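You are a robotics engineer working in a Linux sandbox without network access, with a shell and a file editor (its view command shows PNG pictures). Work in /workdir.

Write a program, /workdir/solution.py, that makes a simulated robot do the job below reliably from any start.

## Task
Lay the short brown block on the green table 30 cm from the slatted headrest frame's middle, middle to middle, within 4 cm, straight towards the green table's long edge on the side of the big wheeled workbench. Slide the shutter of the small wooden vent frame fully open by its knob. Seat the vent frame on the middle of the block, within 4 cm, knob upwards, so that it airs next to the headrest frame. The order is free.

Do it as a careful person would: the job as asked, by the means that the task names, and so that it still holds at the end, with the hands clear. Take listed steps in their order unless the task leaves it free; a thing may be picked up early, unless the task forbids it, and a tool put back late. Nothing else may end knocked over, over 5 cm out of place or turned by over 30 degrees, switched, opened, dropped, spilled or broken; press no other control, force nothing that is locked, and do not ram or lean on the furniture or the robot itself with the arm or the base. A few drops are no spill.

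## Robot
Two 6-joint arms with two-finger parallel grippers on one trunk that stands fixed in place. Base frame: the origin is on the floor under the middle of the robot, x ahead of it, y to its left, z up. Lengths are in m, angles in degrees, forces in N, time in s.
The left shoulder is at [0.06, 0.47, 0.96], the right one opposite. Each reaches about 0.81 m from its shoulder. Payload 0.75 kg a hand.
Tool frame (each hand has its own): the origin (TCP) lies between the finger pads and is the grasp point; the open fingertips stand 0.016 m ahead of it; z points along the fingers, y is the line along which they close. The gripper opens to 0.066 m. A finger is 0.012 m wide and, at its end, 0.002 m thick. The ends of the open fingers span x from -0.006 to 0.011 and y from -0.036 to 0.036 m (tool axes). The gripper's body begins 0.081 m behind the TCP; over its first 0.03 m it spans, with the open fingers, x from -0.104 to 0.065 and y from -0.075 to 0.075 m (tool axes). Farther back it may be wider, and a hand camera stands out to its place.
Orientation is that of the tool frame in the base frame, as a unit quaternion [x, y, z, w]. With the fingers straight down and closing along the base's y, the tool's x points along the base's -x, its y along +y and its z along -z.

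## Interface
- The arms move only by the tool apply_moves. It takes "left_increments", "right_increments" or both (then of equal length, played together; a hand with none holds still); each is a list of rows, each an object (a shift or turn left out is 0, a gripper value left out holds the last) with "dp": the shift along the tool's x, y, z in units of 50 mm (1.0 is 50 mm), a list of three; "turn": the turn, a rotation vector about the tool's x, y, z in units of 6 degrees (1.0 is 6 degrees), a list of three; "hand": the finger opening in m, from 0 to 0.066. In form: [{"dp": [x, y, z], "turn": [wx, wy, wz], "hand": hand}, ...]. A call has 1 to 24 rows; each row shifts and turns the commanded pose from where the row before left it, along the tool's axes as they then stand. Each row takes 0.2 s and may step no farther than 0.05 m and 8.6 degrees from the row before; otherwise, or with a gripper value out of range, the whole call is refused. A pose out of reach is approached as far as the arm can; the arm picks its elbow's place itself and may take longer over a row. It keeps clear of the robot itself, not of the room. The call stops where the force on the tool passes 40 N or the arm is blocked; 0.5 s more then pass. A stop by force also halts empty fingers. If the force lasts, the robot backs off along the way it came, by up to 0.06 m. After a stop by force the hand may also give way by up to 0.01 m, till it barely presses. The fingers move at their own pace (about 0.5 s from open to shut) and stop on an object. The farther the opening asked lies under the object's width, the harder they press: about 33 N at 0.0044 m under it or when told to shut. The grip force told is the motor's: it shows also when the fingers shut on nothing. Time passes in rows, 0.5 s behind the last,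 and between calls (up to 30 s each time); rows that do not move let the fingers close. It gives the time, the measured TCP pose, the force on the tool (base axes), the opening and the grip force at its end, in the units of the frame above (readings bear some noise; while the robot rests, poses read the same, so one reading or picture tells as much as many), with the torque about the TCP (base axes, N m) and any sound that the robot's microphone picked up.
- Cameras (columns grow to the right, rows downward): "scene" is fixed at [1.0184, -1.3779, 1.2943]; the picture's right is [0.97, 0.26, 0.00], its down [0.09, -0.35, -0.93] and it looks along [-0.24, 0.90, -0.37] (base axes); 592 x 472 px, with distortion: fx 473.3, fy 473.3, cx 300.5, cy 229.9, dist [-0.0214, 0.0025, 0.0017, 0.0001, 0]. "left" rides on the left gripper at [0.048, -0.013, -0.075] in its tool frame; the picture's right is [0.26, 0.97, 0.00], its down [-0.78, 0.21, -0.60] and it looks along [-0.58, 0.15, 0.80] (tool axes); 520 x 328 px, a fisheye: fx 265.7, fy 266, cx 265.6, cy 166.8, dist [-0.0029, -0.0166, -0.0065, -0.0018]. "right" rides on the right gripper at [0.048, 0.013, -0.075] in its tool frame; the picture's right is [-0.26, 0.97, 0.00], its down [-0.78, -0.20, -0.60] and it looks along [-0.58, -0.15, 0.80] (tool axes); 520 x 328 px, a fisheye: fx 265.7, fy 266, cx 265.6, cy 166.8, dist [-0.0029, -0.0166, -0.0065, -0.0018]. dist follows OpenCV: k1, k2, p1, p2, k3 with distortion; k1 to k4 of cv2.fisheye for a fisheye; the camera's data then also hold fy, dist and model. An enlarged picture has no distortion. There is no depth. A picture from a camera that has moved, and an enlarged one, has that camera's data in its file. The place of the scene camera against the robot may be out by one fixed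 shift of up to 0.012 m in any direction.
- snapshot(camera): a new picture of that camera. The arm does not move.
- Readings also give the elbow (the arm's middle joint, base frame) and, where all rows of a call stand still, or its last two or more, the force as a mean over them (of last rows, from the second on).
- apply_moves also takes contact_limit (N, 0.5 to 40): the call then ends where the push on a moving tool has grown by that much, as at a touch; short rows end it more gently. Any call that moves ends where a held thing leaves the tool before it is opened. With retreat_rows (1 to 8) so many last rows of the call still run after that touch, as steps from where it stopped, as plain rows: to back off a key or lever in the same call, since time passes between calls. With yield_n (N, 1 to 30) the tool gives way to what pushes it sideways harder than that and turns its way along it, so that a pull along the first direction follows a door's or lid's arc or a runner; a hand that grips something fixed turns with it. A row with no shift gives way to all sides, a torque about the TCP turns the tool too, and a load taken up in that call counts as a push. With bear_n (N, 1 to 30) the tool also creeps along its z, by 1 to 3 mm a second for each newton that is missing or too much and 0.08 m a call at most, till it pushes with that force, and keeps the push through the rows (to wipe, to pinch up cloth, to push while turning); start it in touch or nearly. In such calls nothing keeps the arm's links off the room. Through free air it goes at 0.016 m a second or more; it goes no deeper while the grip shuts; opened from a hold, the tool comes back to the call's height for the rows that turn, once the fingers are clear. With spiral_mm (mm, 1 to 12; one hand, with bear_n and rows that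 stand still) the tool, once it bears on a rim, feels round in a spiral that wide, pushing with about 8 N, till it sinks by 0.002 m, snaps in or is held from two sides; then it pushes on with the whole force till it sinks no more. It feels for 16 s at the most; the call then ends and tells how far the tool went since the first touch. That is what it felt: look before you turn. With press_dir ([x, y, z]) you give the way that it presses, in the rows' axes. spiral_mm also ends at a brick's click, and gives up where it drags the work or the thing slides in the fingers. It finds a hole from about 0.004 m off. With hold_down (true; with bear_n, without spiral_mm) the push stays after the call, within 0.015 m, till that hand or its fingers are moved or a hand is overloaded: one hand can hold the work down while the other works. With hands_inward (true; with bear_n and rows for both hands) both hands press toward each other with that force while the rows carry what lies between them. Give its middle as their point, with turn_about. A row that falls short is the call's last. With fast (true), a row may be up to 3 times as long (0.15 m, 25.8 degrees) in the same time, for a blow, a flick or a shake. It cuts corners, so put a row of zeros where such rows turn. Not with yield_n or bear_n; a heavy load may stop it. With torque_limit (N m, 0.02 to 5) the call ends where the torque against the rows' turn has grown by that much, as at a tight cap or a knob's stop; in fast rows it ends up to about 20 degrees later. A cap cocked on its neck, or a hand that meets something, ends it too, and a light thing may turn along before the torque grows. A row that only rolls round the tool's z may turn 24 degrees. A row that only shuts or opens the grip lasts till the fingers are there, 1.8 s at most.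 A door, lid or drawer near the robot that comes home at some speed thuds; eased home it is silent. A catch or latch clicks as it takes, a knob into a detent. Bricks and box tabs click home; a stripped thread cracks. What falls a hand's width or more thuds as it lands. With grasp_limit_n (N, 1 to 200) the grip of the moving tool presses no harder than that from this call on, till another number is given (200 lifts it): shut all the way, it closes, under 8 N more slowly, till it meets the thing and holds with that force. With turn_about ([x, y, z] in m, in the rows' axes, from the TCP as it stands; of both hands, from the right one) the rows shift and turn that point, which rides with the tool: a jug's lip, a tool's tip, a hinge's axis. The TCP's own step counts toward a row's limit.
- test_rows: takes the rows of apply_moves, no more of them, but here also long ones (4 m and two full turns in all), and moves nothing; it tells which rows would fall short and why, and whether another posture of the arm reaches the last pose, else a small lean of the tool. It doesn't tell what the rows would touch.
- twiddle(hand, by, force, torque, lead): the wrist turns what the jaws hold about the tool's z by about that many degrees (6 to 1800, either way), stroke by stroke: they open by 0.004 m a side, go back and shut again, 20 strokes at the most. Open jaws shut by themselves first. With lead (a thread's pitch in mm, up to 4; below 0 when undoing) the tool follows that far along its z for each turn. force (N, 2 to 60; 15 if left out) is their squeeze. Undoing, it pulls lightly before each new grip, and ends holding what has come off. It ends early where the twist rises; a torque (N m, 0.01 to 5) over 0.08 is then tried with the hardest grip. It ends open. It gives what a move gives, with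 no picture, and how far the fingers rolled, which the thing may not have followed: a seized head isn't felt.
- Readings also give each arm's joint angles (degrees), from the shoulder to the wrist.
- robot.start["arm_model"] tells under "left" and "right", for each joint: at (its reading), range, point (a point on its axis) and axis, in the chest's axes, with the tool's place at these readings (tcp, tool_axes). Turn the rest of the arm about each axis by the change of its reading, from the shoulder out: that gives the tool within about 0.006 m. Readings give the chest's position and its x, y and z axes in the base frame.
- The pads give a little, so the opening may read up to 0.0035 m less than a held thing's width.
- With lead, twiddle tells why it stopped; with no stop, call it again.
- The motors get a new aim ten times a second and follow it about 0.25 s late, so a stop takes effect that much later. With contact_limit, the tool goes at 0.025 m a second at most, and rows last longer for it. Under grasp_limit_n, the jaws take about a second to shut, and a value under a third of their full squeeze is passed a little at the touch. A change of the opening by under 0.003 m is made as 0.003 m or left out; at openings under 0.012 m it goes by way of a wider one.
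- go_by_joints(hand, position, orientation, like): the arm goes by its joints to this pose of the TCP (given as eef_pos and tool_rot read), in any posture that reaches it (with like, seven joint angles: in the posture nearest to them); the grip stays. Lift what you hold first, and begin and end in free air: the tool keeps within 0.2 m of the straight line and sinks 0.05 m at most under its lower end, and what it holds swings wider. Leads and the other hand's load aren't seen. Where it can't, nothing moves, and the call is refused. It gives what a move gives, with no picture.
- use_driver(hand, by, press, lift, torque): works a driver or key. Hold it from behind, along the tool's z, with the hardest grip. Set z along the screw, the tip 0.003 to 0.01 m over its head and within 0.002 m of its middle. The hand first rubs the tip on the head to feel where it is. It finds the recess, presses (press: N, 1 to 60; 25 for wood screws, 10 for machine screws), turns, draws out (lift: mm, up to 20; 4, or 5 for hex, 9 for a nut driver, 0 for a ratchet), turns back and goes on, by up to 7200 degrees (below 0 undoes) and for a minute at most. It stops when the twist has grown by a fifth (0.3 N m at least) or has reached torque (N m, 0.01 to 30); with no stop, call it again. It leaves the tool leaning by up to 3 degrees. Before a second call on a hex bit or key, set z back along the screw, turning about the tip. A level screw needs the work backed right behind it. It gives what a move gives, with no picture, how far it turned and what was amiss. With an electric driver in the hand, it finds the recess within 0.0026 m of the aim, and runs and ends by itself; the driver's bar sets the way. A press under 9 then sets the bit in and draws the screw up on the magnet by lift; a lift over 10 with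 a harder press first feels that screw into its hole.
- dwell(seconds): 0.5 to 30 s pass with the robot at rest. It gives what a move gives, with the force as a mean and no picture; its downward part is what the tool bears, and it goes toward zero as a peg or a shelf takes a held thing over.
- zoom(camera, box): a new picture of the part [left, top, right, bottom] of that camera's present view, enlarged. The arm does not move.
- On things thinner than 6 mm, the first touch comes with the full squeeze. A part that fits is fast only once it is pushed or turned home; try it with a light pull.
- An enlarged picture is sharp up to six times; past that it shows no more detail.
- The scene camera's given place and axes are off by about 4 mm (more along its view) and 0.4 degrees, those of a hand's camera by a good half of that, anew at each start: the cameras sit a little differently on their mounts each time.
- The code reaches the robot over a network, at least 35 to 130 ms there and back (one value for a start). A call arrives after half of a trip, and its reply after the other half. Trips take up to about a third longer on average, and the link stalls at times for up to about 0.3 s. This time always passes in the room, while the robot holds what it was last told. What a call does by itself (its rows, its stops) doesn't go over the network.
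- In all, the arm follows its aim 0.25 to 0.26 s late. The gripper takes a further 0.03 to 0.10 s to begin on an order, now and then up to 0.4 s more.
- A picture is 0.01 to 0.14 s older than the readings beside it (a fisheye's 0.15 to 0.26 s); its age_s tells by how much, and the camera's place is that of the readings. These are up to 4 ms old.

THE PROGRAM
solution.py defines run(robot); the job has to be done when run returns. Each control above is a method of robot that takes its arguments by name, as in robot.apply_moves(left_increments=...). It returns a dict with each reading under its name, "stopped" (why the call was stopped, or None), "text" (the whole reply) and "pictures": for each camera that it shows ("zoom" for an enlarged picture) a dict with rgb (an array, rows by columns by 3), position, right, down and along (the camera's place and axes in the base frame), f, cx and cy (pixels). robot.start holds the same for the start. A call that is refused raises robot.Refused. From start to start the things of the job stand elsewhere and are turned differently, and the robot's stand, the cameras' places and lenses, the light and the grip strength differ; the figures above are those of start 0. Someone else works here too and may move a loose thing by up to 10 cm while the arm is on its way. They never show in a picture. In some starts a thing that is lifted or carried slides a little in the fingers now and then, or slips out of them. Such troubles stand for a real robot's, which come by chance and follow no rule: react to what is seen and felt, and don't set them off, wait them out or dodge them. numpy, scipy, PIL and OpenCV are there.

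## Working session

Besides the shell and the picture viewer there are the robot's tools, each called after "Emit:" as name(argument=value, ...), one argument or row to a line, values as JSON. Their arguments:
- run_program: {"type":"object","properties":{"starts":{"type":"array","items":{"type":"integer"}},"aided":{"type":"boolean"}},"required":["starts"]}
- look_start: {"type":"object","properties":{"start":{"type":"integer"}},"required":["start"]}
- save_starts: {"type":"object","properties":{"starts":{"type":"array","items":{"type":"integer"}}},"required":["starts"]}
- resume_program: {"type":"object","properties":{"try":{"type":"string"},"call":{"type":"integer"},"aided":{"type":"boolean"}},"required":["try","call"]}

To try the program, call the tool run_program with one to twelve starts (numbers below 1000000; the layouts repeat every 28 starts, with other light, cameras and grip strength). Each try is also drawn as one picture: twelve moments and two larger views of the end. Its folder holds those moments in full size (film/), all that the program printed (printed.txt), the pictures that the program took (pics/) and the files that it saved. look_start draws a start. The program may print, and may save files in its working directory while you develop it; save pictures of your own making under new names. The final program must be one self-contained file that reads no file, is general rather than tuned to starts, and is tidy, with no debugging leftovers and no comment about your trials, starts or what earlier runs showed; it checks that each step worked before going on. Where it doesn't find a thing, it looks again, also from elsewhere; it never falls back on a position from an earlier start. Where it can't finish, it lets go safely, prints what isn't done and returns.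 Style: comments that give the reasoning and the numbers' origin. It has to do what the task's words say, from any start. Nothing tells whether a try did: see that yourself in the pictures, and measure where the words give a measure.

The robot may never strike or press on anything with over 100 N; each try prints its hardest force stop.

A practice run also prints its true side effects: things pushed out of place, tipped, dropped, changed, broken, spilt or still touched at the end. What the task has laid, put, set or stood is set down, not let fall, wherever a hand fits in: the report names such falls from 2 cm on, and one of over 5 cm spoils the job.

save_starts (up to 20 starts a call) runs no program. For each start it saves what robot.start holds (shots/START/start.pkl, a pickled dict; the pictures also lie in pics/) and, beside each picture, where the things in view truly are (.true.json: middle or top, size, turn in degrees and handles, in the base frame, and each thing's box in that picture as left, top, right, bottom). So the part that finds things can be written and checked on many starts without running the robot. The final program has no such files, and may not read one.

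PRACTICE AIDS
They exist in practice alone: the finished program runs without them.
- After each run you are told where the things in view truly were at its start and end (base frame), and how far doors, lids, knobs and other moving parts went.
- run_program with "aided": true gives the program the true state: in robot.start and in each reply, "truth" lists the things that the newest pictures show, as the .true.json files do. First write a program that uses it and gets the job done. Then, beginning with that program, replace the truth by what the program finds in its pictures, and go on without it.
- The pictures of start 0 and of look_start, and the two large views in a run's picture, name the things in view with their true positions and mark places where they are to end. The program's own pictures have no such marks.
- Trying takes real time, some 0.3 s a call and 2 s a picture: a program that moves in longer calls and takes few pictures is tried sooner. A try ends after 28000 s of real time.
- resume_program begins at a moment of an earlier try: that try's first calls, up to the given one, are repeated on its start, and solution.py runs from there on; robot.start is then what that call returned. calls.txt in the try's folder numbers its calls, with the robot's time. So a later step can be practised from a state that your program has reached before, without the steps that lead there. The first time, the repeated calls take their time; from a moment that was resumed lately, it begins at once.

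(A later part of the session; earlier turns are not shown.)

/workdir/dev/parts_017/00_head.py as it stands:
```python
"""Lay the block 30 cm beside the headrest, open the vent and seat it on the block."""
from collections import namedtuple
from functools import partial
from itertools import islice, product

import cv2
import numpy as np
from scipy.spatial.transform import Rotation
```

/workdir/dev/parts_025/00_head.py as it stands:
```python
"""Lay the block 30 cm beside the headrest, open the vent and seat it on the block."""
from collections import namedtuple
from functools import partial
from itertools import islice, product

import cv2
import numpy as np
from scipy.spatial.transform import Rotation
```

```bash
cd /workdir; cat parts/00_head.py parts/30_arm.py; for s in 311 313 316 318; do echo "== $s"; cat runs/026_start$s/printed.txt; done
```

```text
"""Lay the block 30 cm beside the headrest, open the vent and seat it on the block.

Things are found by fitting box models of them to edges in the pictures. The scene
camera gives the overview. A hand's camera guides the last centimetres to a grip and
watches what is carried, since the arm's readings are out by more than a grip allows.
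After every move all things are looked at again, and the next move is the first step
that doesn't hold yet. So whatever slipped or was moved is simply taken up anew.
"""
from collections import namedtuple
from functools import partial
from itertools import islice, product

import cv2
import numpy as np
from scipy.spatial.transform import Rotation


# ---------------------------------------------------------------- the arms
# Lengths and ranges are those of robot.start["arm_model"]. The six joints turn
# about z, y, y, z, y, z in this order, and the last three meet in the wrist.

SHOULDER = {"left": np.array([0.06, 0.47, 0.96]), "right": np.array([0.06, -0.47, 0.96])}
UPPER_ARM, FOREARM, HAND_LENGTH = np.array([0.06, 0.0, 0.3]), 0.3, 0.2
OPEN = 0.066
# The lowest and highest angles that are planned with: short of the joints' stops,
# of a straight elbow and of a straight wrist, with room for corrections.
LIMITS = np.array([[-135, -80, 32, -120, 14, -160], [135, 67, 168, 120, 118, 160]])
EASY = np.array([[-90, -40, 65, -45, 32, -80], [90, 45, 145, 45, 95, 80]])
REST = np.array([0.0, -25, 95, 0, 85, 0])   # high up, clear of the other arm and of the view
# How far the joints' readings (degrees) and the scene camera's view (m) are commonly out.
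BIAS_SPREAD, OFFSET_SPREAD = np.array([1.0, 1.0, 1.3, 3.0, 2.0, 3.5]), 0.01


def joints_for(side, pos, rot):
    """The joint angles for tool poses (arrays of any shape). Out of reach,
    the elbow is straight, which is at 11 degrees."""
    wrist = pos - HAND_LENGTH * rot[..., 2] - SHOULDER[side]
    out, upper = np.hypot(wrist[..., 0], wrist[..., 1]), np.linalg.norm(UPPER_ARM)
    bend = np.arccos(np.clip(((wrist ** 2).sum(-1) - upper ** 2 - FOREARM ** 2)
                             / (2 * upper * FOREARM), -1, 1))
    swing = np.arctan2(wrist[..., 1], wrist[..., 0])
    lean = (np.arctan2(out, wrist[..., 2])
            - np.arctan2(FOREARM * np.sin(bend), upper + FOREARM * np.cos(bend)))
    forearm = Rotation.from_euler("ZY", np.stack([swing, lean + bend], -1).reshape(-1, 2))
    rest = forearm.inv().as_matrix().reshape(swing.shape + (3, 3)) @ rot
    crank = np.arctan2(UPPER_ARM[0], UPPER_ARM[2])
    return np.degrees(np.stack([swing, lean - crank, bend + crank,
                                np.arctan2(rest[..., 1, 2], rest[..., 0, 2]),
                                np.arccos(np.clip(rest[..., 2, 2], -1, 1)),
                                np.arctan2(rest[..., 2, 1], -rest[..., 2, 0])], -1))


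def tool_for(side, joints):
    forearm = turn("ZY", [joints[0], joints[1] + joints[2]])
    rot = forearm @ turn("ZYZ", joints[3:])
    return Pose(SHOULDER[side] + turn("ZY", joints[:2]) @ UPPER_ARM
                + FOREARM * forearm[:, 2] + HAND_LENGTH * rot[:, 2], rot)


def hand_rot(yaw, tilt):
    """Fingers down and closing across the heading `yaw`, their tips swung
    forward along that heading by `tilt`."""
    return turn("ZY", np.stack([yaw, 180 - tilt], -1).reshape(-1, 2)).reshape(np.shape(yaw) + (3, 3))


def slack(joints):
    """Degrees by which friction keeps each joint behind its command, as measured
    in free moves, less a fifth so that making up for it doesn't overshoot. The
    shoulder's grows with the load of the outstretched arm."""
    return np.array([0.13, 0.5 + 0.25 * np.sin(np.radians(max(joints[1], 0))), 0.32, 0.08, 0.18, 0.08])


class Arm:
    """One arm. It takes and tells tool poses in the frame in which the scene camera
    sees things. Each joint's reading is out by its `bias` and that camera by `offset`.
    Both are learnt whenever the hand's camera sees a thing that the scene camera saw."""

    def __init__(self, robot, side):
        self.robot, self.side = robot, side
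        self.bias, self.offset = np.zeros(6), np.zeros(3)
        self.failures = []      # the postures of grips that didn't work
        self.note(robot.start)
        self.anchor()
        self.mount = fit_mount(robot.start["pictures"][side], self.read, self.gap)

    def note(self, reply):
        self.read = Pose(reply[f"{self.side}_eef_pos"],
                         Rotation.from_quat(reply[f"{self.side}_tool_rot"]).as_matrix())
        self.joints = joints_for(self.side, self.read.pos, self.read.rot)
        self.gap, self.push = reply[f"{self.side}_finger_gap"], reply[f"{self.side}_force"][2]

    def anchor(self):
        """At the start and after a stop, the command lies where the tool is.
        `aim` is where the joints were last meant to be, `sense` the way they last went."""
        self.command, self.aim, self.sense = self.joints, self.joints, np.zeros(6)

    def tool_at(self, joints):
        return tool_for(self.side, joints + self.bias).shifted(self.offset)

    @property
    def tool(self):
        return self.tool_at(self.joints)

    def joints_at(self, target):
        return joints_for(self.side, target.pos - self.offset, target.rot) - self.bias

    def learn(self, seen):
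        """Change bias and offset as little as it takes for the tool to be where it was seen."""
        for _ in range(3):
            effects = [self.tool.error_to(self.tool_at(self.joints + 0.01 * change)) / 0.01
                       for change in np.diag(BIAS_SPREAD)] + list(OFFSET_SPREAD * np.eye(6)[:3])
            shares = np.linalg.lstsq(np.transpose(effects), self.tool.error_to(seen), rcond=None)[0]
            self.bias = self.bias + shares[:6] * BIAS_SPREAD
            self.offset = self.offset + shares[6:] * OFFSET_SPREAD

    def strain(self, targets, give=0.0):
        """0 for an easy posture, 1 more for each joint at its limit, and infinite where one lies
        beyond that by more than `give`. Failures in a like posture add to it, so another is tried."""
        joints = self.joints_at(targets)
        over = np.maximum(((joints[..., None, :] - EASY) / (LIMITS - EASY)).max(-2), 0)
        failures = sum(np.abs(joints - failure).max(-1) < 15 for failure in self.failures)
        return np.where(over.max(-1) > 1 + give, np.inf, (over ** 2).sum(-1) + 0.5 * failures ** 2)

    def view(self):
        picture = self.robot.snapshot(camera=self.side)["pictures"][self.side]
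        return View(picture, self.tool * self.mount)

    def order(self, control, **arguments):
        """Give the robot one order to move. False if it refused, or stopped the arm."""
        try:
            reply = control(**arguments)
        except self.robot.Refused as refusal:
            print(f"Refused: {refusal}")
            reply = None
        if reply:
            self.note(reply)
        if not reply or reply["stopped"]:
            self.anchor()
            return False
        return True

    def play(self, rows):
        """Run rows, 24 to a call, up to the first stop."""
        return all(self.order(self.robot.apply_moves, **{f"{self.side}_increments": rows[first:first + 24]})
                   for first in range(0, len(rows), 24))

    def follow(self, path, hand=None, pressing=False):
        """Take the joints along a path. The command leads each joint by its slack and by
        what it was last found to trail. False if the arm is stopped or stays far behind."""
        lead = self.command - self.aim - slack(self.aim) * self.sense
        last, mark, rows = tool_for(self.side, self.command), self.aim, []
        for joints in path:
            moved = np.abs(joints - mark) > 0.03
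            self.sense = np.where(moved, np.sign(joints - mark), self.sense)
            mark = np.where(moved, joints, mark)
            self.command = joints + lead + slack(joints) * self.sense
            for pose in steps_between(last, tool_for(self.side, self.command), 0.048, 8.0):
                step, last = last.inverse() * pose, pose
                rows.append({"dp": (step.pos / 0.05).tolist(), "turn": (turn_vector(step.rot) / 6).tolist()})
        if hand is not None:
            rows[0]["hand"] = hand
        if not self.play(rows + [{"dp": [0, 0, 0]}]):       # a still row lets the arm come to rest
            return False
        # Free, it trails by 15 mm at most. What a touch or a limit holds back is no trailing.
        short = np.linalg.norm(tool_for(self.side, path[-1]).pos - self.read.pos) > 0.03
        self.aim = path[-1] if pressing or short else self.joints
        return not short

    def move(self, *targets, step=0.02, pressing=False):
        """Go through the targets in straight lines, `step` m in each 0.2 s."""
        path = along([self.tool_at(self.aim), *targets], step, 200 * step)[1:]
        return self.follow([self.joints_at(pose) for pose in path], pressing=pressing)

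    def swing(self, joints, hand=None):
        """Go by the joints, well above the table: that passes no awkward posture."""
        count = int(np.abs(joints - self.aim).max() / 5) + 1
        return self.follow(list(np.linspace(self.aim, joints, count + 1)[1:]), hand)

    def settle(self, target, tolerance, step=0.02):
        """Move, then make up what is missing. False if the arm is stopped or can't get there."""
        for _ in range(4):
            error = self.tool.error_to(target)
            if np.linalg.norm(error[:3]) < tolerance and np.linalg.norm(error[3:]) < 1.2:
                break
            if not self.move(target, step=step):
                return False
        return np.linalg.norm(self.tool.pos - target.pos) < 0.012

    def go_to_rest(self):
        if np.abs(self.joints - REST).max() > 8 and not self.swing(REST, OPEN):
            rest = tool_for(self.side, REST)    # the robot's own way there needs no reckoning of ours
            self.order(self.robot.go_by_joints, hand=self.side, position=rest.pos.tolist(),
                       orientation=Rotation.from_matrix(rest.rot).as_quat().tolist())
            self.anchor()

    def bear_down(self, start, deepest, lag, force, drift=0.0, below=np.inf):
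        """Lower the hand from `start` in steps of 3 mm, each with a share `drift` of a side step,
        till it stays `lag` behind its aim or the push has grown by `force`. A stretched arm
        gives 1 mm for a newton or less and feels little; a folded one takes 4 N for that.
        Friction holds it back too, so a lag counts only once the tool is `below` that height.
        Returns how far below `start` the aim then is."""
        pushes, heights = [], [self.tool.pos[2]]
        for depth in np.arange(0.003, deepest + 1e-4, 0.003):
            going = self.move(start.shifted(depth * (drift - UP)), step=0.006, pressing=True)
            pushes.append(max(self.push, 3.0))      # going down, friction alone reads 3 N or more
            heights.append(self.tool.pos[2])
            held_back = start.pos[2] - depth + lag < heights[-1] < below and abs(heights[-2] - heights[-1]) < 0.0015
            if not going or held_back or pushes[-1] - min(pushes) > force:
                break
        return depth

    def fingers(self, opening):
        self.play([{"hand": opening}, {"dp": [0, 0, 0]}, {"dp": [0, 0, 0]}])
== 311
Dragging the block with the right hand.
Carrying the block with the right hand.
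Opening the shutter with the left hand.
Carrying the vent with the right hand.
Trouble: the vent slipped out of the fingers.
Carrying the vent with the right hand.
Trouble: the vent slipped out of the fingers.
Carrying the vent with the right hand.
The job is done.
== 313
Carrying the block with the right hand.
Opening the shutter with the left hand.
Carrying the vent with the right hand.
Trouble: the vent slipped out of the fingers.
Carrying the vent with the right hand.
The job is done.
== 316
Carrying the block with the right hand.
Opening the shutter with the right hand.
Carrying the vent with the right hand.
Trouble: the vent slipped out of the fingers.
Opening the shutter with the left hand.
Carrying the vent with the right hand.
Trouble: the vent slipped out of the fingers.
Carrying the vent with the right hand.
The job is done.
== 318
Dragging the block with the right hand.
Carrying the block with the right hand.
Opening the shutter with the left hand.
Carrying the vent with the right hand.
Trouble: the vent slipped out of the fingers.
Opening the shutter with the left hand.
Carrying the vent with the right hand.
Trouble: the vent slipped out of the fingers.
Opening the shutter with the left hand.
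Carrying the vent with the right hand.
The job is done.
```

View /workdir/runs/026_start311/film.png

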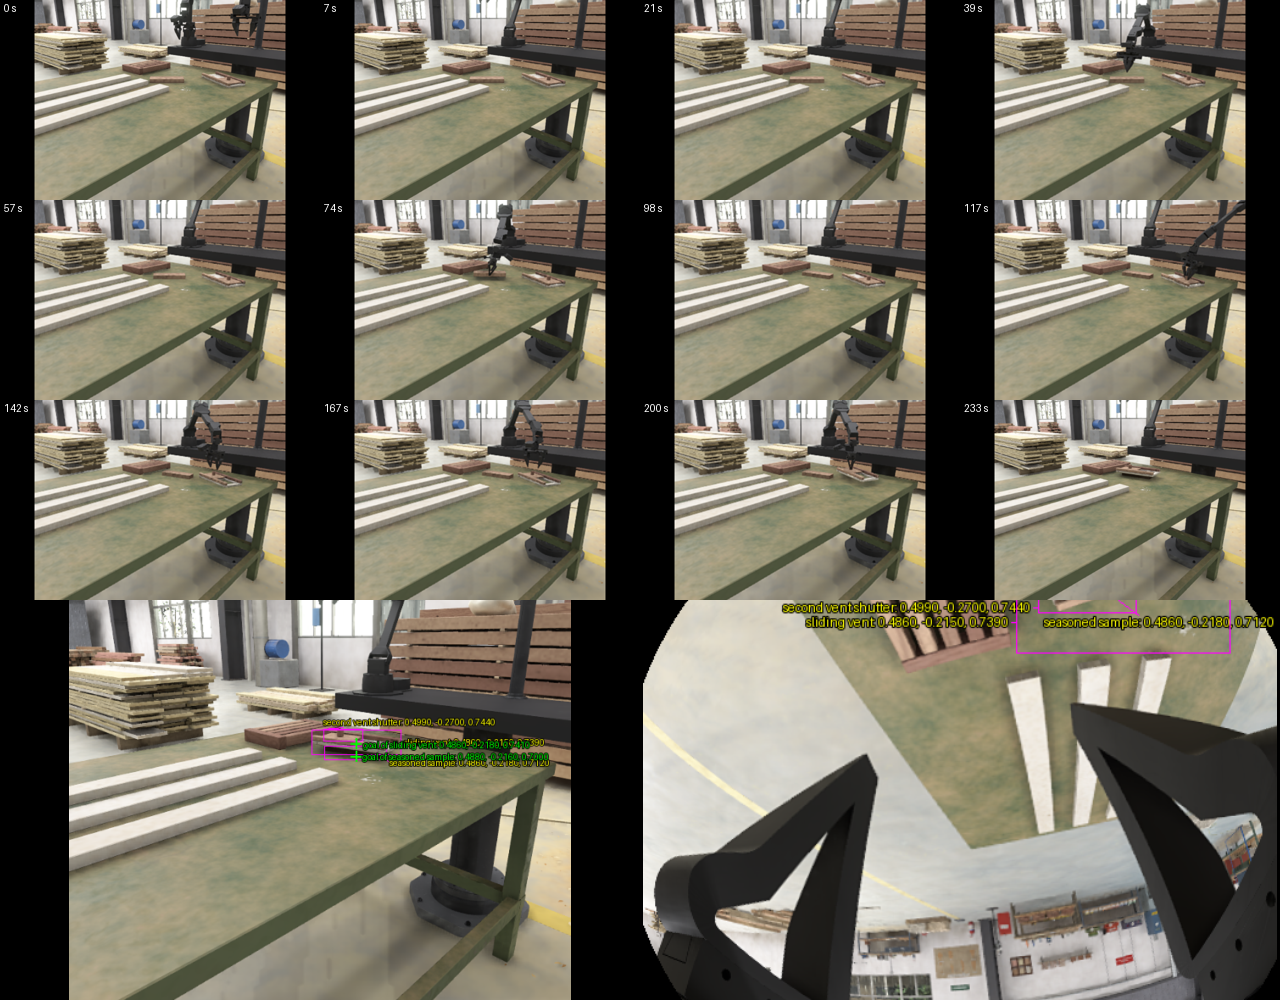

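```bash
cd /workdir; cat build.sh; cat dev/tail*.py 2>/dev/null | head -120; ls dev; sed -n 1,400p runs/026_start311/calls.txt | cut -c1-220 | tail -150
```

```text
#!/bin/bash
# ./build.sh [dev]
cd /workdir; cat parts/*.py > solution.py
[ "$1" = dev ] && cat dev/tail.py >> solution.py
python3 -c "import ast;ast.parse(open('solution.py').read())" && wc -l solution.py


# ======== DEV TAIL ========
import time as _time, pickle as _pickle, traceback as _tb
np.set_printoptions(precision=4, suppress=True, linewidth=220)
_run, _LOG, _PICS, _T = run, [], [], {"t": 0, "truth": {}}
_print = print
def L(*a): _LOG.append("%6.1f " % _T["t"] + " ".join(str(x) for x in a))
def print(*a):
    L("PRINT", *a); _print("%.0f" % _T["t"], *a)
_NM = {'seasoned sample': 'block', 'sliding vent': 'vent', 'cabin headrest': 'headrest'}
class _Proxy:
    def __init__(s, r):
        s.r, s.start, s.Refused = r, r.start, r.Refused; s.note(r.start); s.n = 0
    def note(s, rep):
        _T["t"] = rep.get("t", _T["t"])
        for x in rep.get("truth") or []:
            if x["name"] in _NM and "centre" in x: _T["truth"][_NM[x["name"]]] = x
            if x["name"] == "second vent shutter": _T["slide"] = x.get("now")
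    def __getattr__(s, name):
        def call(**kw):
            rep = getattr(s.r, name)(**kw); s.note(rep); s.n += 1; _T["n"] = s.n
            if name == "apply_moves":
                side = "left" if "left_increments" in kw else "right"
                extra = [l for l in rep["text"].split("\n") if l and not l.startswith(("left", "right", "chest", "t:", "stops so far"))]
                L("   #%d" % s.n, side[0], len(kw[side + "_increments"]), "rows", rep[side + "_eef_pos"], "F", rep[side + "_force"], "gap", rep[side + "_finger_gap"], "grip", rep[side + "_finger_force"], rep["stopped"] or "", extra or "")
            else:
                L("   #%d" % s.n, name, kw)
            return rep
        return call
def _tr(name):
    x = _T["truth"].get(name)
    return "" if not x else "TRUE %s yaw %s tilt %s %s" % (x["centre"], x.get("yaw"), x.get("tilt"), _T.get("slide") if name == "vent" else "")
def _th(t):
    return "None" if t is None else "%s %s yaw %.1f tilt %.1f slide %.4f sup %.2f shown %.2f" % (t.name, t.pose.pos, t.pose.yaw, t.pose.tilt, t.slide, t.support, t.shown)
def _wrap(cls, name, after):
    f = getattr(cls, name)
    def g(self, *a, **k):
        out = f(self, *a, **k); after(self, out, *a, **k); return out
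    setattr(cls, name, g)
def _draw(view, thing, tag):
    im = np.ascontiguousarray(np.clip(view.rgb, 0, 255).astype(np.uint8)[:, :, ::-1])
    for u in view.project(thing.pose(outline(thing, view.camera.pos)[0])):
        if abs(u).max() < 3000: cv2.circle(im, (int(u[0] * 16), int(u[1] * 16)), 12, (0, 0, 255), -1, cv2.LINE_AA, 4)
    cv2.putText(im, "%s %.2f %.2f" % (tag, thing.support, thing.shown), (5, 18), 0, 0.55, (255, 0, 255), 2)
    _PICS.append((tag, cv2.imencode(".jpg", im)[1]))
_cv = convincing
def convincing(seen):
    out = _cv(seen)
    if not out: L("  unconvincing", _th(seen))
    return out
_en = examine_near
def examine_near(view, expected, *a, **k):
    t = _en(view, expected, *a, **k); L("  near", _th(t)); _draw(view, t, "#%d" % _T["n"]); return t
_wrap(Sight, "scene_fit", lambda s, out, name: L("scene_fit", name, _th(out), _tr(name)))
_wrap(Sight, "hand_fit", lambda s, out, name: (L("hand_fit", name, _th(out), _tr(name)), _print("hand_fit", name, out is not None)))
_wrap(Sight, "meet", lambda s, out, arm, thing, *a, **k: L("meet", out, "bias", arm.bias.round(1), "offset", (arm.offset * 1e3).round(1), "tool in thing", (thing.pose.inverse()(arm.tool.pos) * 1e3).round(1), _tr(thing.name)))
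_wrap(Arm, "settle", lambda s, out, target, *a: L("settle", out, "err", ((s.tool.pos - target.pos) * 1e3).round(1), turn_vector(s.tool.rot @ target.rot.T).round(1), "q", s.joints.round(0)))
_wrap(Job, "held_pose", lambda s, out, arm, thing, held: L("held", "same" if out is held else "", (out.pos * 1e3).round(1), "->", _th(thing.at(arm.tool * out)), _tr(thing.name)))
_wrap(Arm, "bear_down", lambda s, out, start, *a: L("bear_down depth %.0f" % (out * 1e3), "z - start %.1f" % ((s.tool.pos[2] - start.pos[2]) * 1e3), "push", s.push))
_wrap(Job, "note_table", lambda s, out: _print("goal", s.goal, "table %.1f boards %.1f" % (s.table.yaw, s.sight.boards.yaw)))
def _desc(self, th, plan):
    tools = plan.tool(stacked(plan.route)); g = th.pose.inverse() * tools[0]
    L('PLAN %s tilt %.0f at %s yaw %.0f via %d dyaw %.0f to %s q %s' % (plan.arm.side[0], np.degrees(np.arcsin(-g.rot[2, 0])), (g.pos * 1e3).round(), bearing(-g.rot[:, 0]), len(plan.route) - 2, wrap(plan.route[-1].yaw - plan.route[0].yaw), plan.route[-1].pos, plan.arm.joints_at(tools)[[0, -1]].round(0).tolist()))
_ap = Job.approach
def _approach(self, th, plan):
    _desc(self, th, plan); return _ap(self, th, plan)
Job.approach = _approach
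def run(robot):
    t0 = _time.process_time()
    try:
        _run(_Proxy(robot))
    except Exception:
        L(_tb.format_exc()); _print(_tb.format_exc()[-900:])
    finally:
        _print("calls", _T.get("n"), "cpu %.0f" % (_time.process_time() - t0))
        open("dev.log", "w").write("\n".join(_LOG) + "\n")
        _pickle.dump(_PICS, open("fits.pkl", "wb"))
a.txt
b.txt
cams.py
col.py
collect_old.py
common.py
ed.py
exlib.py
exp_margin.py
fault_drop.py
fault_moved.py
fault_short.py
fing.py
fits.py
goals.py
kin.py
lag.py
lag2.py
lg.sh
lib.py
mont.py
mont2.py
ortho.py
parts_013
parts_017
parts_025
r1.txt
sim.sh
summ.py
t1.py
t10.py
t11.py
t2.py
t3.py
t4.py
t5.py
t6.py
t7.py
t8.py
t9.py
tail.py
toolerr.pkl
v1.py
v2.py
v3.py
v4.py
v5.py
ventfit.py
33 48.4 s apply_moves
34 49.7 s apply_moves
35 51.5 s apply_moves
36 53.1 s apply_moves
37 56.4 s apply_moves
38 56.6 s zoom
39 56.9 s zoom
40 57.1 s zoom
41 63.0 s apply_moves
42 63.1 s snapshot
43 64.5 s apply_moves
44 64.7 s snapshot
45 65.9 s apply_moves
46 66.9 s apply_moves
47 67.0 s snapshot
48 68.2 s apply_moves
49 68.3 s snapshot
50 70.2 s apply_moves
51 71.6 s apply_moves
52 72.8 s apply_moves
53 73.0 s snapshot
54 74.2 s apply_moves
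55 77.5 s apply_moves
56 77.6 s snapshot
57 79.6 s apply_moves
58 79.7 s snapshot
59 81.0 s apply_moves
60 82.2 s apply_moves
61 83.4 s apply_moves
62 84.5 s apply_moves
63 85.5 s apply_moves
64 86.5 s apply_moves
65 87.6 s apply_moves
66 89.0 s apply_moves
67 90.6 s apply_moves
68 92.3 s apply_moves
69 97.5 s apply_moves
70 97.6 s zoom
71 97.8 s zoom
72 98.0 s zoom
73 102.3 s apply_moves
74 102.5 s snapshot
75 104.0 s apply_moves
76 104.1 s snapshot
77 105.4 s apply_moves
78 105.5 s snapshot
79 106.8 s apply_moves
80 107.0 s snapshot
81 108.5 s apply_moves
82 110.3 s apply_moves
83 111.7 s apply_moves
84 112.8 s apply_moves
85 113.8 s apply_moves
86 114.8 s apply_moves
87 115.9 s apply_moves
88 116.9 s apply_moves
89 121.0 s apply_moves
90 122.0 s apply_moves
91 123.2 s apply_moves
92 125.5 s apply_moves
93 127.4 s apply_moves
94 129.0 s apply_moves
95 133.9 s apply_moves
96 134.0 s zoom
97 134.2 s zoom
98 134.3 s zoom
99 138.6 s apply_moves
100 138.7 s snapshot
101 140.2 s apply_moves
102 140.3 s snapshot
103 141.7 s apply_moves
104 141.8 s snapshot
105 142.9 s apply_moves
106 143.0 s snapshot
107 144.5 s apply_moves
108 146.4 s apply_moves
109 147.8 s apply_moves
110 150.1 s apply_moves
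111 151.2 s apply_moves
112 152.8 s apply_moves
113 154.4 s apply_moves
114 158.5 s apply_moves
115 158.6 s zoom
116 158.8 s zoom
117 159.0 s zoom
118 163.8 s apply_moves
119 163.9 s snapshot
120 165.7 s apply_moves
121 165.8 s snapshot
122 167.1 s apply_moves
123 167.2 s snapshot
124 168.3 s apply_moves
125 168.4 s snapshot
126 169.9 s apply_moves
127 171.6 s apply_moves
128 173.0 s apply_moves
129 175.0 s apply_moves
130 176.0 s apply_moves
131 177.6 s apply_moves
132 179.2 s apply_moves
133 183.7 s apply_moves
134 183.8 s zoom
135 184.0 s zoom
136 184.2 s zoom
137 189.5 s apply_moves
138 189.6 s snapshot
139 191.1 s apply_moves
140 191.3 s snapshot
141 192.5 s apply_moves
142 192.7 s snapshot
143 193.8 s apply_moves
144 193.9 s snapshot
145 195.2 s apply_moves
146 197.1 s apply_moves
147 198.5 s apply_moves
148 200.1 s apply_moves
149 200.2 s snapshot
150 201.5 s apply_moves
151 201.6 s zoom
152 204.1 s apply_moves
153 204.2 s snapshot
154 205.5 s apply_moves
155 205.6 s zoom
156 208.1 s apply_moves
157 208.2 s snapshot
158 209.3 s apply_moves
159 210.3 s apply_moves
160 210.5 s zoom
161 213.0 s apply_moves
162 213.1 s snapshot
163 214.2 s apply_moves
164 214.3 s zoom
165 215.6 s apply_moves
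166 215.7 s snapshot
167 216.8 s apply_moves
168 216.9 s zoom
169 218.2 s apply_moves
170 219.2 s apply_moves
171 220.3 s apply_moves
172 221.3 s apply_moves
173 222.3 s apply_moves
174 223.3 s apply_moves
175 224.4 s apply_moves
176 226.2 s apply_moves
177 227.9 s apply_moves
178 229.5 s apply_moves
179 232.7 s apply_moves
180 232.9 s zoom
181 233.0 s zoom
182 233.2 s zoom
```

```bash
cd /workdir; cp solution.py dev/solution_026.py; rm -rf dev/parts_026; cp -r parts dev/parts_026; ./build.sh dev
```

```text
1564 solution.py
```

Emit:
run_program(
  starts=[311,313,316,318],
  aided=true,
)

```text
start 311: the program ran to its end; ended at 194 s after 153 calls; force stops 0; side effects: none; picture: runs/027_start311/film.png
truly, at the start (base frame, m): seasoned sample middle [0.627, -0.177, 0.712], turned -45.0 degrees; green steel table top [0.874, -0.225, 0.7], turned 180.0 degrees; second vent shutter middle [0.407, 0.102, 0.719], slid to 0.0 (shut 0.0, open 0.115); sliding vent middle [0.385, 0.048, 0.714], turned -112.0 degrees; cabin headrest middle [0.488, -0.516, 0.722], turned 180.0 degrees
truly, at the end (base frame, m): seasoned sample middle [0.488, -0.218, 0.712], turned -76.0 degrees; green steel table top [0.874, -0.225, 0.7], turned 180.0 degrees; second vent shutter middle [0.506, -0.275, 0.744], slid to 0.115 (shut 0.0, open 0.115); sliding vent middle [0.493, -0.22, 0.739], turned -77.0 degrees
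truly, parts that move: second vent shutter slides from 0 (shut) to 115 (open) mm: 0 at the start, 0 to 115 on the way, 115 at the end
goal [ 0.4785 -0.2367  0.7   ] table 0.8 boards 3.0
25 Dragging the block with the right hand.
55 Carrying the block with the right hand.
93 Opening the shutter with the left hand.
130 Carrying the vent with the right hand.
139 Trouble: the vent is not where it was seen.
149 Carrying the vent with the right hand.
194 The job is done.
calls 153 cpu 17

start 313: the program ran to its end; ended at 136 s after 117 calls; force stops 0; side effects: none; picture: runs/027_start313/film.png
truly, at the start (base frame, m): seasoned sample middle [0.622, -0.147, 0.712], turned -13.0 degrees; green steel table top [0.874, -0.225, 0.7], turned 180.0 degrees; second vent shutter middle [0.466, 0.155, 0.719], slid to 0.0 (shut 0.0, open 0.115); sliding vent middle [0.422, 0.117, 0.714], turned -139.0 degrees; cabin headrest middle [0.452, -0.43, 0.722], turned 180.0 degrees
truly, at the end (base frame, m): seasoned sample middle [0.449, -0.132, 0.712], turned -12.0 degrees; green steel table top [0.874, -0.225, 0.7], turned 180.0 degrees; second vent shutter middle [0.399, -0.133, 0.744], slid to 0.115 (shut 0.0, open 0.115); sliding vent middle [0.456, -0.13, 0.739], turned -176.0 degrees
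truly, parts that move: second vent shutter slides from 0 (shut) to 115 (open) mm: 0 at the start, 0 to 115 on the way, 115 at the end
goal [ 0.4426 -0.1344  0.7   ] table -0.0 boards 1.5
23 Carrying the block with the right hand.
62 Opening the shutter with the left hand.
96 Carrying the vent with the right hand.
136 The job is done.
calls 117 cpu 12

start 316: the program ran to its end; ended at 141 s after 117 calls; force stops 0; side effects: none; picture: runs/027_start316/film.png
truly, at the start (base frame, m): seasoned sample middle [0.52, -0.236, 0.712], turned -30.0 degrees; green steel table top [0.874, -0.225, 0.7], turned 180.0 degrees; second vent shutter middle [0.448, -0.053, 0.719], slid to 0.0 (shut 0.0, open 0.115); sliding vent middle [0.426, 0.001, 0.714], turned 112.0 degrees; cabin headrest middle [0.465, -0.6, 0.722], turned 180.0 degrees
truly, at the end (base frame, m): seasoned sample middle [0.464, -0.303, 0.712], turned -45.0 degrees; green steel table top [0.874, -0.225, 0.7], turned 180.0 degrees; second vent shutter middle [0.432, -0.262, 0.744], slid to 0.115 (shut 0.0, open 0.115); sliding vent middle [0.473, -0.302, 0.739], turned 135.0 degrees
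truly, parts that move: second vent shutter slides from 0 (shut) to 115 (open) mm: 0 at the start, 0 to 115 on the way, 115 at the end
goal [ 0.4626 -0.3077  0.7   ] table 0.4 boards 1.5
24 Carrying the block with the right hand.
58 Opening the shutter with the right hand.
93 Carrying the vent with the right hand.
140 The job is done.
calls 117 cpu 12

start 318: the program ran to its end; ended at 188 s after 156 calls; force stops 0; side effects: none; picture: runs/027_start318/film.png
truly, at the start (base frame, m): seasoned sample middle [0.651, -0.165, 0.712], turned 117.0 degrees; green steel table top [0.924, -0.275, 0.7], turned -180.0 degrees; second vent shutter middle [0.508, 0.095, 0.719], slid to 0.0 (shut 0.0, open 0.115); sliding vent middle [0.45, 0.095, 0.714], turned -180.0 degrees; cabin headrest middle [0.507, -0.394, 0.722], turned -180.0 degrees
truly, at the end (base frame, m): seasoned sample middle [0.507, -0.094, 0.712], turned -179.0 degrees; green steel table top [0.924, -0.275, 0.7], turned -180.0 degrees; second vent shutter middle [0.453, -0.093, 0.744], slid to 0.1146 (shut 0.0, open 0.115); sliding vent middle [0.51, -0.093, 0.739], turned -179.0 degrees
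truly, parts that move: second vent shutter slides from 0 (shut) to 115 (open) mm: 0 at the start, 0 to 115 on the way, 114.6 at the end
goal [ 0.4944 -0.1042  0.7   ] table 0.2 boards 1.0
22 Dragging the block with the right hand.
51 Carrying the block with the right hand.
92 Opening the shutter with the left hand.
125 Carrying the vent with the right hand.
136 Trouble: the vent is not where it was seen.
147 Carrying the vent with the right hand.
187 The job is done.
calls 156 cpu 17
```

```bash
cd /workdir; for s in 311 316; do echo "=== $s"; awk '/PRINT Carrying the vent/{n++} n>=1' runs/027_start$s/dev.log | cut -c1-230 | grep -v "near " | tail -62 | head -48; done
```

```text
=== 311
 148.7 PLAN r tilt 22 at [58.  0. 44.] yaw 120 via 0 dyaw 38 to [ 0.4804 -0.2356  0.725 ] q [[58.0, 61.0, 53.0, -20.0, 55.0, 63.0], [20.0, 34.0, 102.0, 22.0, 25.0, -40.0]]
 154.6    #114 r 21 rows [0.39, 0.0189, 0.8503] F [-9.3, -18.9, 1.8] gap 0.0659 grip 0.1  
 154.6    #115 snapshot {'camera': 'right'}
 154.6 meet True bias [ 0.6  0.4 -0.3 -2.6 -0.   0.5] offset [-14.2 -15.2  -1.4] tool in thing [ 62.2 -33.5 149.3] TRUE [0.443, 0.066, 0.714] yaw -114.0 tilt 0 0.115
 156.2    #116 r 4 rows [0.4122, 0.0076, 0.8056] F [2.3, 5.1, 4.8] gap 0.0659 grip 0.1  
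 156.2 settle True err [ 1.2 -0.  -0. ] [-0.1  0.   0.1] q [ 59.  50.  62. -19.  56.  63.]
 156.2    #117 snapshot {'camera': 'right'}
 156.2 meet True bias [ 0.5  0.3 -0.3 -2.2 -0.1  0.3] offset [-12.6 -16.5  -0.7] tool in thing [ 64.1  -6.3 105.3] TRUE [0.443, 0.066, 0.714] yaw -114.0 tilt 0 0.115
 157.7    #118 r 3 rows [0.418, 0.0095, 0.782] F [-10.7, -17.7, 3.6] gap 0.0659 grip 0.0  
 157.7 settle True err [ 0.9 -0.4 -0.5] [-0.   0.1  0.1] q [ 58.  54.  60. -19.  55.  63.]
 157.7    #119 snapshot {'camera': 'right'}
 157.7 meet True bias [ 0.4  0.3 -0.3 -2.  -0.1  0.1] offset [-12.1 -16.8  -0.5] tool in thing [60.3 -1.6 81.5] TRUE [0.443, 0.066, 0.714] yaw -114.0 tilt 0 0.115
 158.9    #120 r 2 rows [0.4209, 0.0107, 0.775] F [-7.8, -11.8, 5.0] gap 0.0659 grip 0.1  
 158.9 settle True err [0.6 0.1 1.4] [ 0.5 -0.3 -0.3] q [ 58.  54.  60. -20.  53.  64.]
 158.9    #121 snapshot {'camera': 'right'}
 158.9 meet True bias [ 0.4  0.3 -0.3 -1.8 -0.1 -0.1] offset [-11.5 -17.   -0.4] tool in thing [58.   0.9 74.4] TRUE [0.443, 0.066, 0.714] yaw -114.0 tilt 0 0.115
 160.6    #122 r 3 rows [0.4211, 0.0106, 0.7745] F [-9.6, -17.7, 3.8] gap 0.05 grip 0.1  
 162.4    #123 r 6 rows [0.4205, 0.012, 0.7455] F [-10.2, -17.7, 5.5] gap 0.05 grip 0.1  
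 163.9    #124 r 3 rows [0.4209, 0.0132, 0.7458] F [-11.2, -19.6, 4.0] gap 0.0207 grip 32.4  
 165.5    #125 r 5 rows [0.4144, 0.0003, 0.7687] F [13.4, 21.2, -11.5] gap 0.0207 grip 32.7  
 165.5    #126 snapshot {'camera': 'right'}
 165.5 held  [-9.7 49.3 51.6] -> vent [0.4263 0.0357 0.7221] yaw -114.0 tilt 1.0 slide 0.1144 sup 1.00 shown 0.98 TRUE [0.436, 0.053, 0.736] yaw -114.0 tilt 1 0.115
 166.9    #127 r 3 rows [0.4162, 0.0046, 0.7841] F [-0.7, 0.1, -11.0] gap 0.0207 grip 33.3  
 166.9 settle True err [-2.2 -0.5 -1.6] [-0.4 -0.3 -0.4] q [ 58.  53.  61. -19.  56.  63.]
 166.9    #128 zoom {'camera': 'scene', 'box': [253, 114, 418, 246]}
 169.6    #129 r 9 rows [0.4444, -0.0655, 0.7897] F [13.6, 17.3, -9.0] gap 0.0207 grip 33.0  
 169.6    #130 snapshot {'camera': 'right'}
 169.6 held  [-9.7 49.2 51.8] -> vent [ 0.4464 -0.0257  0.7439] yaw -103.4 tilt 0.4 slide 0.1144 sup 1.00 shown 0.98 TRUE [0.457, -0.008, 0.759] yaw -104.0 tilt 1 0.115
 169.6 settle True err [0.8 1.1 3.5] [ 0.4 -0.   0.3] q [ 50.  42.  81. -16.  41.  46.]
 169.6    #131 zoom {'camera': 'scene', 'box': [253, 114, 418, 246]}
 172.5    #132 r 9 rows [0.4683, -0.1432, 0.788] F [12.8, 12.7, -9.5] gap 0.0207 grip 33.2  
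 172.5    #133 snapshot {'camera': 'right'}
 172.5 held  [-9.8 49.4 51.8] -> vent [ 0.4609 -0.1021  0.7416] yaw -93.8 tilt 0.1 slide 0.1144 sup 1.00 shown 0.98 TRUE [0.471, -0.085, 0.757] yaw -94.0 tilt 0 0.115
 172.5 settle True err [2.2 0.8 1.6] [ 0.  -0.1 -0.1] q [40. 36. 94. -9. 30. 23.]
 172.5    #134 zoom {'camera': 'scene', 'box': [253, 114, 418, 246]}
 175.3    #135 r 9 rows [0.4888, -0.2176, 0.7894] F [14.4, 8.1, -9.6] gap 0.0207 grip 33.3  
 175.3    #136 snapshot {'camera': 'right'}
 175.3 held  [-9.8 49.4 52. ] -> vent [ 0.4711 -0.1772  0.7424] yaw -83.7 tilt 0.3 slide 0.1144 sup 1.00 shown 0.98 TRUE [0.482, -0.16, 0.759] yaw -84.0 tilt 0 0.115
 175.3 settle True err [-0.2  1.5  2.3] [ 0.1 -0.2 -0.1] q [ 29.  32. 102.   7.  25. -11.]
 175.3    #137 zoom {'camera': 'scene', 'box': [253, 114, 418, 246]}
 177.8    #138 r 7 rows [0.5052, -0.2733, 0.7884] F [11.6, 5.6, -10.4] gap 0.0207 grip 32.6  
 177.8    #139 snapshot {'camera': 'right'}
 177.8 held  [-9.7 49.3 51.8] -> vent [ 0.4798 -0.2349  0.7411] yaw -76.0 tilt 0.2 slide 0.1144 sup 1.00 shown 0.98 TRUE [0.491, -0.217, 0.758] yaw -77.0 tilt 0 0.115
 177.8 settle True err [-0.6  0.7  1.1] [ 0.1 -0.2  0.1] q [ 20.  31. 104.  20.  27. -39.]
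 177.8    #140 zoom {'camera': 'scene', 'box': [253, 114, 418, 246]}
 179.3    #141 r 3 rows [0.5086, -0.2715, 0.7872] F [-10.2, -3.4, 3.7] gap 0.0207 grip 33.2  
 180.8    #142 r 4 rows [0.5052, -0.273, 0.7754] F [2.6, -0.2, 4.4] gap 0.0207 grip 33.0  
 181.8    #143 r 2 rows [0.5049, -0.2735, 0.7725] F [1.7, 1.4, 3.7] gap 0.0207 grip 32.9  
=== 316
 100.7    #77 snapshot {'camera': 'right'}
 100.7 meet True bias [ 1.1  0.2  0.2 -4.7  0.6 -1.4] offset [-6.6 -1.2 -0.3] tool in thing [ 50.4   8.4 102.1] TRUE [0.433, 0.015, 0.714] yaw 111.0 tilt 0 0.115
 102.0    #78 r 3 rows [0.414, 0.0624, 0.7862] F [-10.9, -17.6, 5.2] gap 0.0658 grip 0.1  
 102.0 settle True err [ 0.1 -0.6 -0.1] [-0.   0.2  0.2] q [56. 56. 55.  2. 46.  8.]
 102.0    #79 snapshot {'camera': 'right'}
 102.0 meet True bias [ 1.   0.2  0.2 -5.   0.7 -1. ] offset [-6.8 -0.7  0.1] tool in thing [53.7  2.8 82.6] TRUE [0.433, 0.015, 0.714] yaw 111.0 tilt 0 0.115
 103.2    #80 r 2 rows [0.4157, 0.0656, 0.776] F [-14.5, -20.8, 4.8] gap 0.0658 grip 0.0  
 103.2 settle True err [ 0.1 -0.2 -0.6] [-0.2 -0.  -0.1] q [56. 58. 53.  2. 46.  8.]
 103.2    #81 snapshot {'camera': 'right'}
 103.2 meet True bias [ 1.   0.1  0.2 -4.9  0.7 -1. ] offset [-6.7 -0.9  0.2] tool in thing [56.1 -0.  72.6] TRUE [0.433, 0.015, 0.714] yaw 111.0 tilt 0 0.115
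 104.8    #82 r 3 rows [0.4168, 0.0673, 0.7768] F [-3.3, -6.8, 3.7] gap 0.0498 grip 0.0  
 106.6    #83 r 6 rows [0.4163, 0.0665, 0.7479] F [-13.6, -20.5, 5.5] gap 0.0498 grip 0.1  
 108.0    #84 r 3 rows [0.4165, 0.0672, 0.7481] F [-9.6, -15.0, 6.5] gap 0.0207 grip 33.4  
 109.2    #85 r 3 rows [0.412, 0.0743, 0.7598] F [-9.6, -15.5, -2.8] gap 0.0207 grip 33.1  
 109.2    #86 snapshot {'camera': 'right'}
 109.2 held  [ 43.7 -48.   30.2] -> vent [0.4238 0.0175 0.7124] yaw 111.1 tilt 1.1 slide 0.1146 sup 1.00 shown 1.00 TRUE [0.43, 0.022, 0.726] yaw 111.0 tilt 0 0.1136
 110.4    #87 r 2 rows [0.4142, 0.0722, 0.7611] F [-7.5, -11.4, -5.3] gap 0.0207 grip 33.4  
 110.4 settle True err [-0.  -1.2 -2.3] [ 0.1  0.3 -0.2] q [56. 61. 50.  4. 46.  7.]
 110.4    #88 zoom {'camera': 'scene', 'box': [308, 157, 424, 250]}
 113.3    #89 r 11 rows [0.4198, -0.0132, 0.7788] F [14.8, 19.2, -10.5] gap 0.0207 grip 32.8  
 113.3    #90 snapshot {'camera': 'right'}
 113.3 held  [ 43.9 -47.8  30.1] -> vent [ 0.4328 -0.0687  0.7306] yaw 116.5 tilt 1.2 slide 0.1146 sup 1.00 shown 1.00 TRUE [0.44, -0.063, 0.744] yaw 117.0 tilt 2 0.1136
 114.5    #91 r 2 rows [0.4224, -0.0105, 0.7896] F [14.9, 18.6, -10.4] gap 0.0207 grip 33.2  
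 114.5 settle True err [0.2 1.  0.4] [ 0.3 -0.2  0.6] q [ 50.  44.  78.  11.  35. -11.]
 114.5    #92 zoom {'camera': 'scene', 'box': [308, 157, 424, 250]}
 117.1    #93 r 9 rows [0.4271, -0.0898, 0.792] F [14.6, 14.1, -9.7] gap 0.0207 grip 32.9  
 117.1    #94 snapshot {'camera': 'right'}
 117.1 held  [ 43.8 -47.8  30.2] -> vent [ 0.4436 -0.1408  0.7422] yaw 122.6 tilt 0.3 slide 0.1146 sup 1.00 shown 1.00 TRUE [0.452, -0.136, 0.756] yaw 123.0 tilt 1 0.1136
 117.1 settle True err [ 0.2 -0.1  2.4] [ 0.2 -0.1 -0.2] q [ 42.  36.  94.  21.  29. -31.]
 117.1    #95 zoom {'camera': 'scene', 'box': [308, 157, 424, 250]}
 119.8    #96 r 9 rows [0.4317, -0.1658, 0.7924] F [13.7, 9.3, -11.7] gap 0.0207 grip 33.1  
 119.8    #97 snapshot {'camera': 'right'}
 119.8 held  [ 43.7 -47.7  30.4] -> vent [ 0.4512 -0.2126  0.742 ] yaw 128.7 tilt 0.6 slide 0.1146 sup 1.00 shown 1.00 TRUE [0.46, -0.207, 0.757] yaw 129.0 tilt 1 0.1136
 119.8 settle True err [-0.1  2.5  2.4] [ 0.6 -0.   0.3] q [ 33.  30. 106.  33.  28. -57.]
 119.8    #98 zoom {'camera': 'scene', 'box': [308, 157, 424, 250]}
 122.7    #99 r 9 rows [0.4372, -0.248, 0.791] F [11.1, 5.6, -12.0] gap 0.0207 grip 33.6  
 122.7    #100 snapshot {'camera': 'right'}
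 122.7 held  [ 43.8 -48.1  30.4] -> vent [ 0.4596 -0.2914  0.7408] yaw 134.0 tilt 0.2 slide 0.1146 sup 1.00 shown 1.00 TRUE [0.47, -0.285, 0.756] yaw 134.0 tilt 1 0.1137
 122.7 settle True err [ 1.1 -0.9  1. ] [ 0.2  0.1 -0. ] q [ 22.  26. 113.  40.  30. -79.]
 122.7    #101 zoom {'camera': 'scene', 'box': [308, 157, 424, 250]}
 124.3    #102 r 3 rows [0.4373, -0.2674, 0.7906] F [13.3, 6.6, -12.5] gap 0.0207 grip 33.9  
 124.3    #103 snapshot {'camera': 'right'}
 124.3 held  [ 43.8 -48.   30.4] -> vent [ 0.4605 -0.3102  0.7409] yaw 135.1 tilt 0.2 slide 0.1146 sup 1.00 shown 1.00 TRUE [0.471, -0.303, 0.756] yaw 135.0 tilt 1 0.1137
 124.3 settle True err [ 0.1 -0.4  0.7] [-0.1 -0.2 -0.3] q [ 19.  26. 115.  41.  31. -84.]
 124.3    #104 zoom {'camera': 'scene', 'box': [308, 157, 424, 250]}
 125.8    #105 r 3 rows [0.4415, -0.267, 0.7887] F [-11.1, -2.7, 4.9] gap 0.0207 grip 33.0  
 127.0    #106 r 3 rows [0.4388, -0.2686, 0.7783] F [2.3, 0.6, 4.7] gap 0.0207 grip 32.8  
 128.0    #107 r 2 rows [0.4384, -0.2679, 0.7754] F [3.5, -0.3, 3.9] gap 0.0207 grip 32.9  
```

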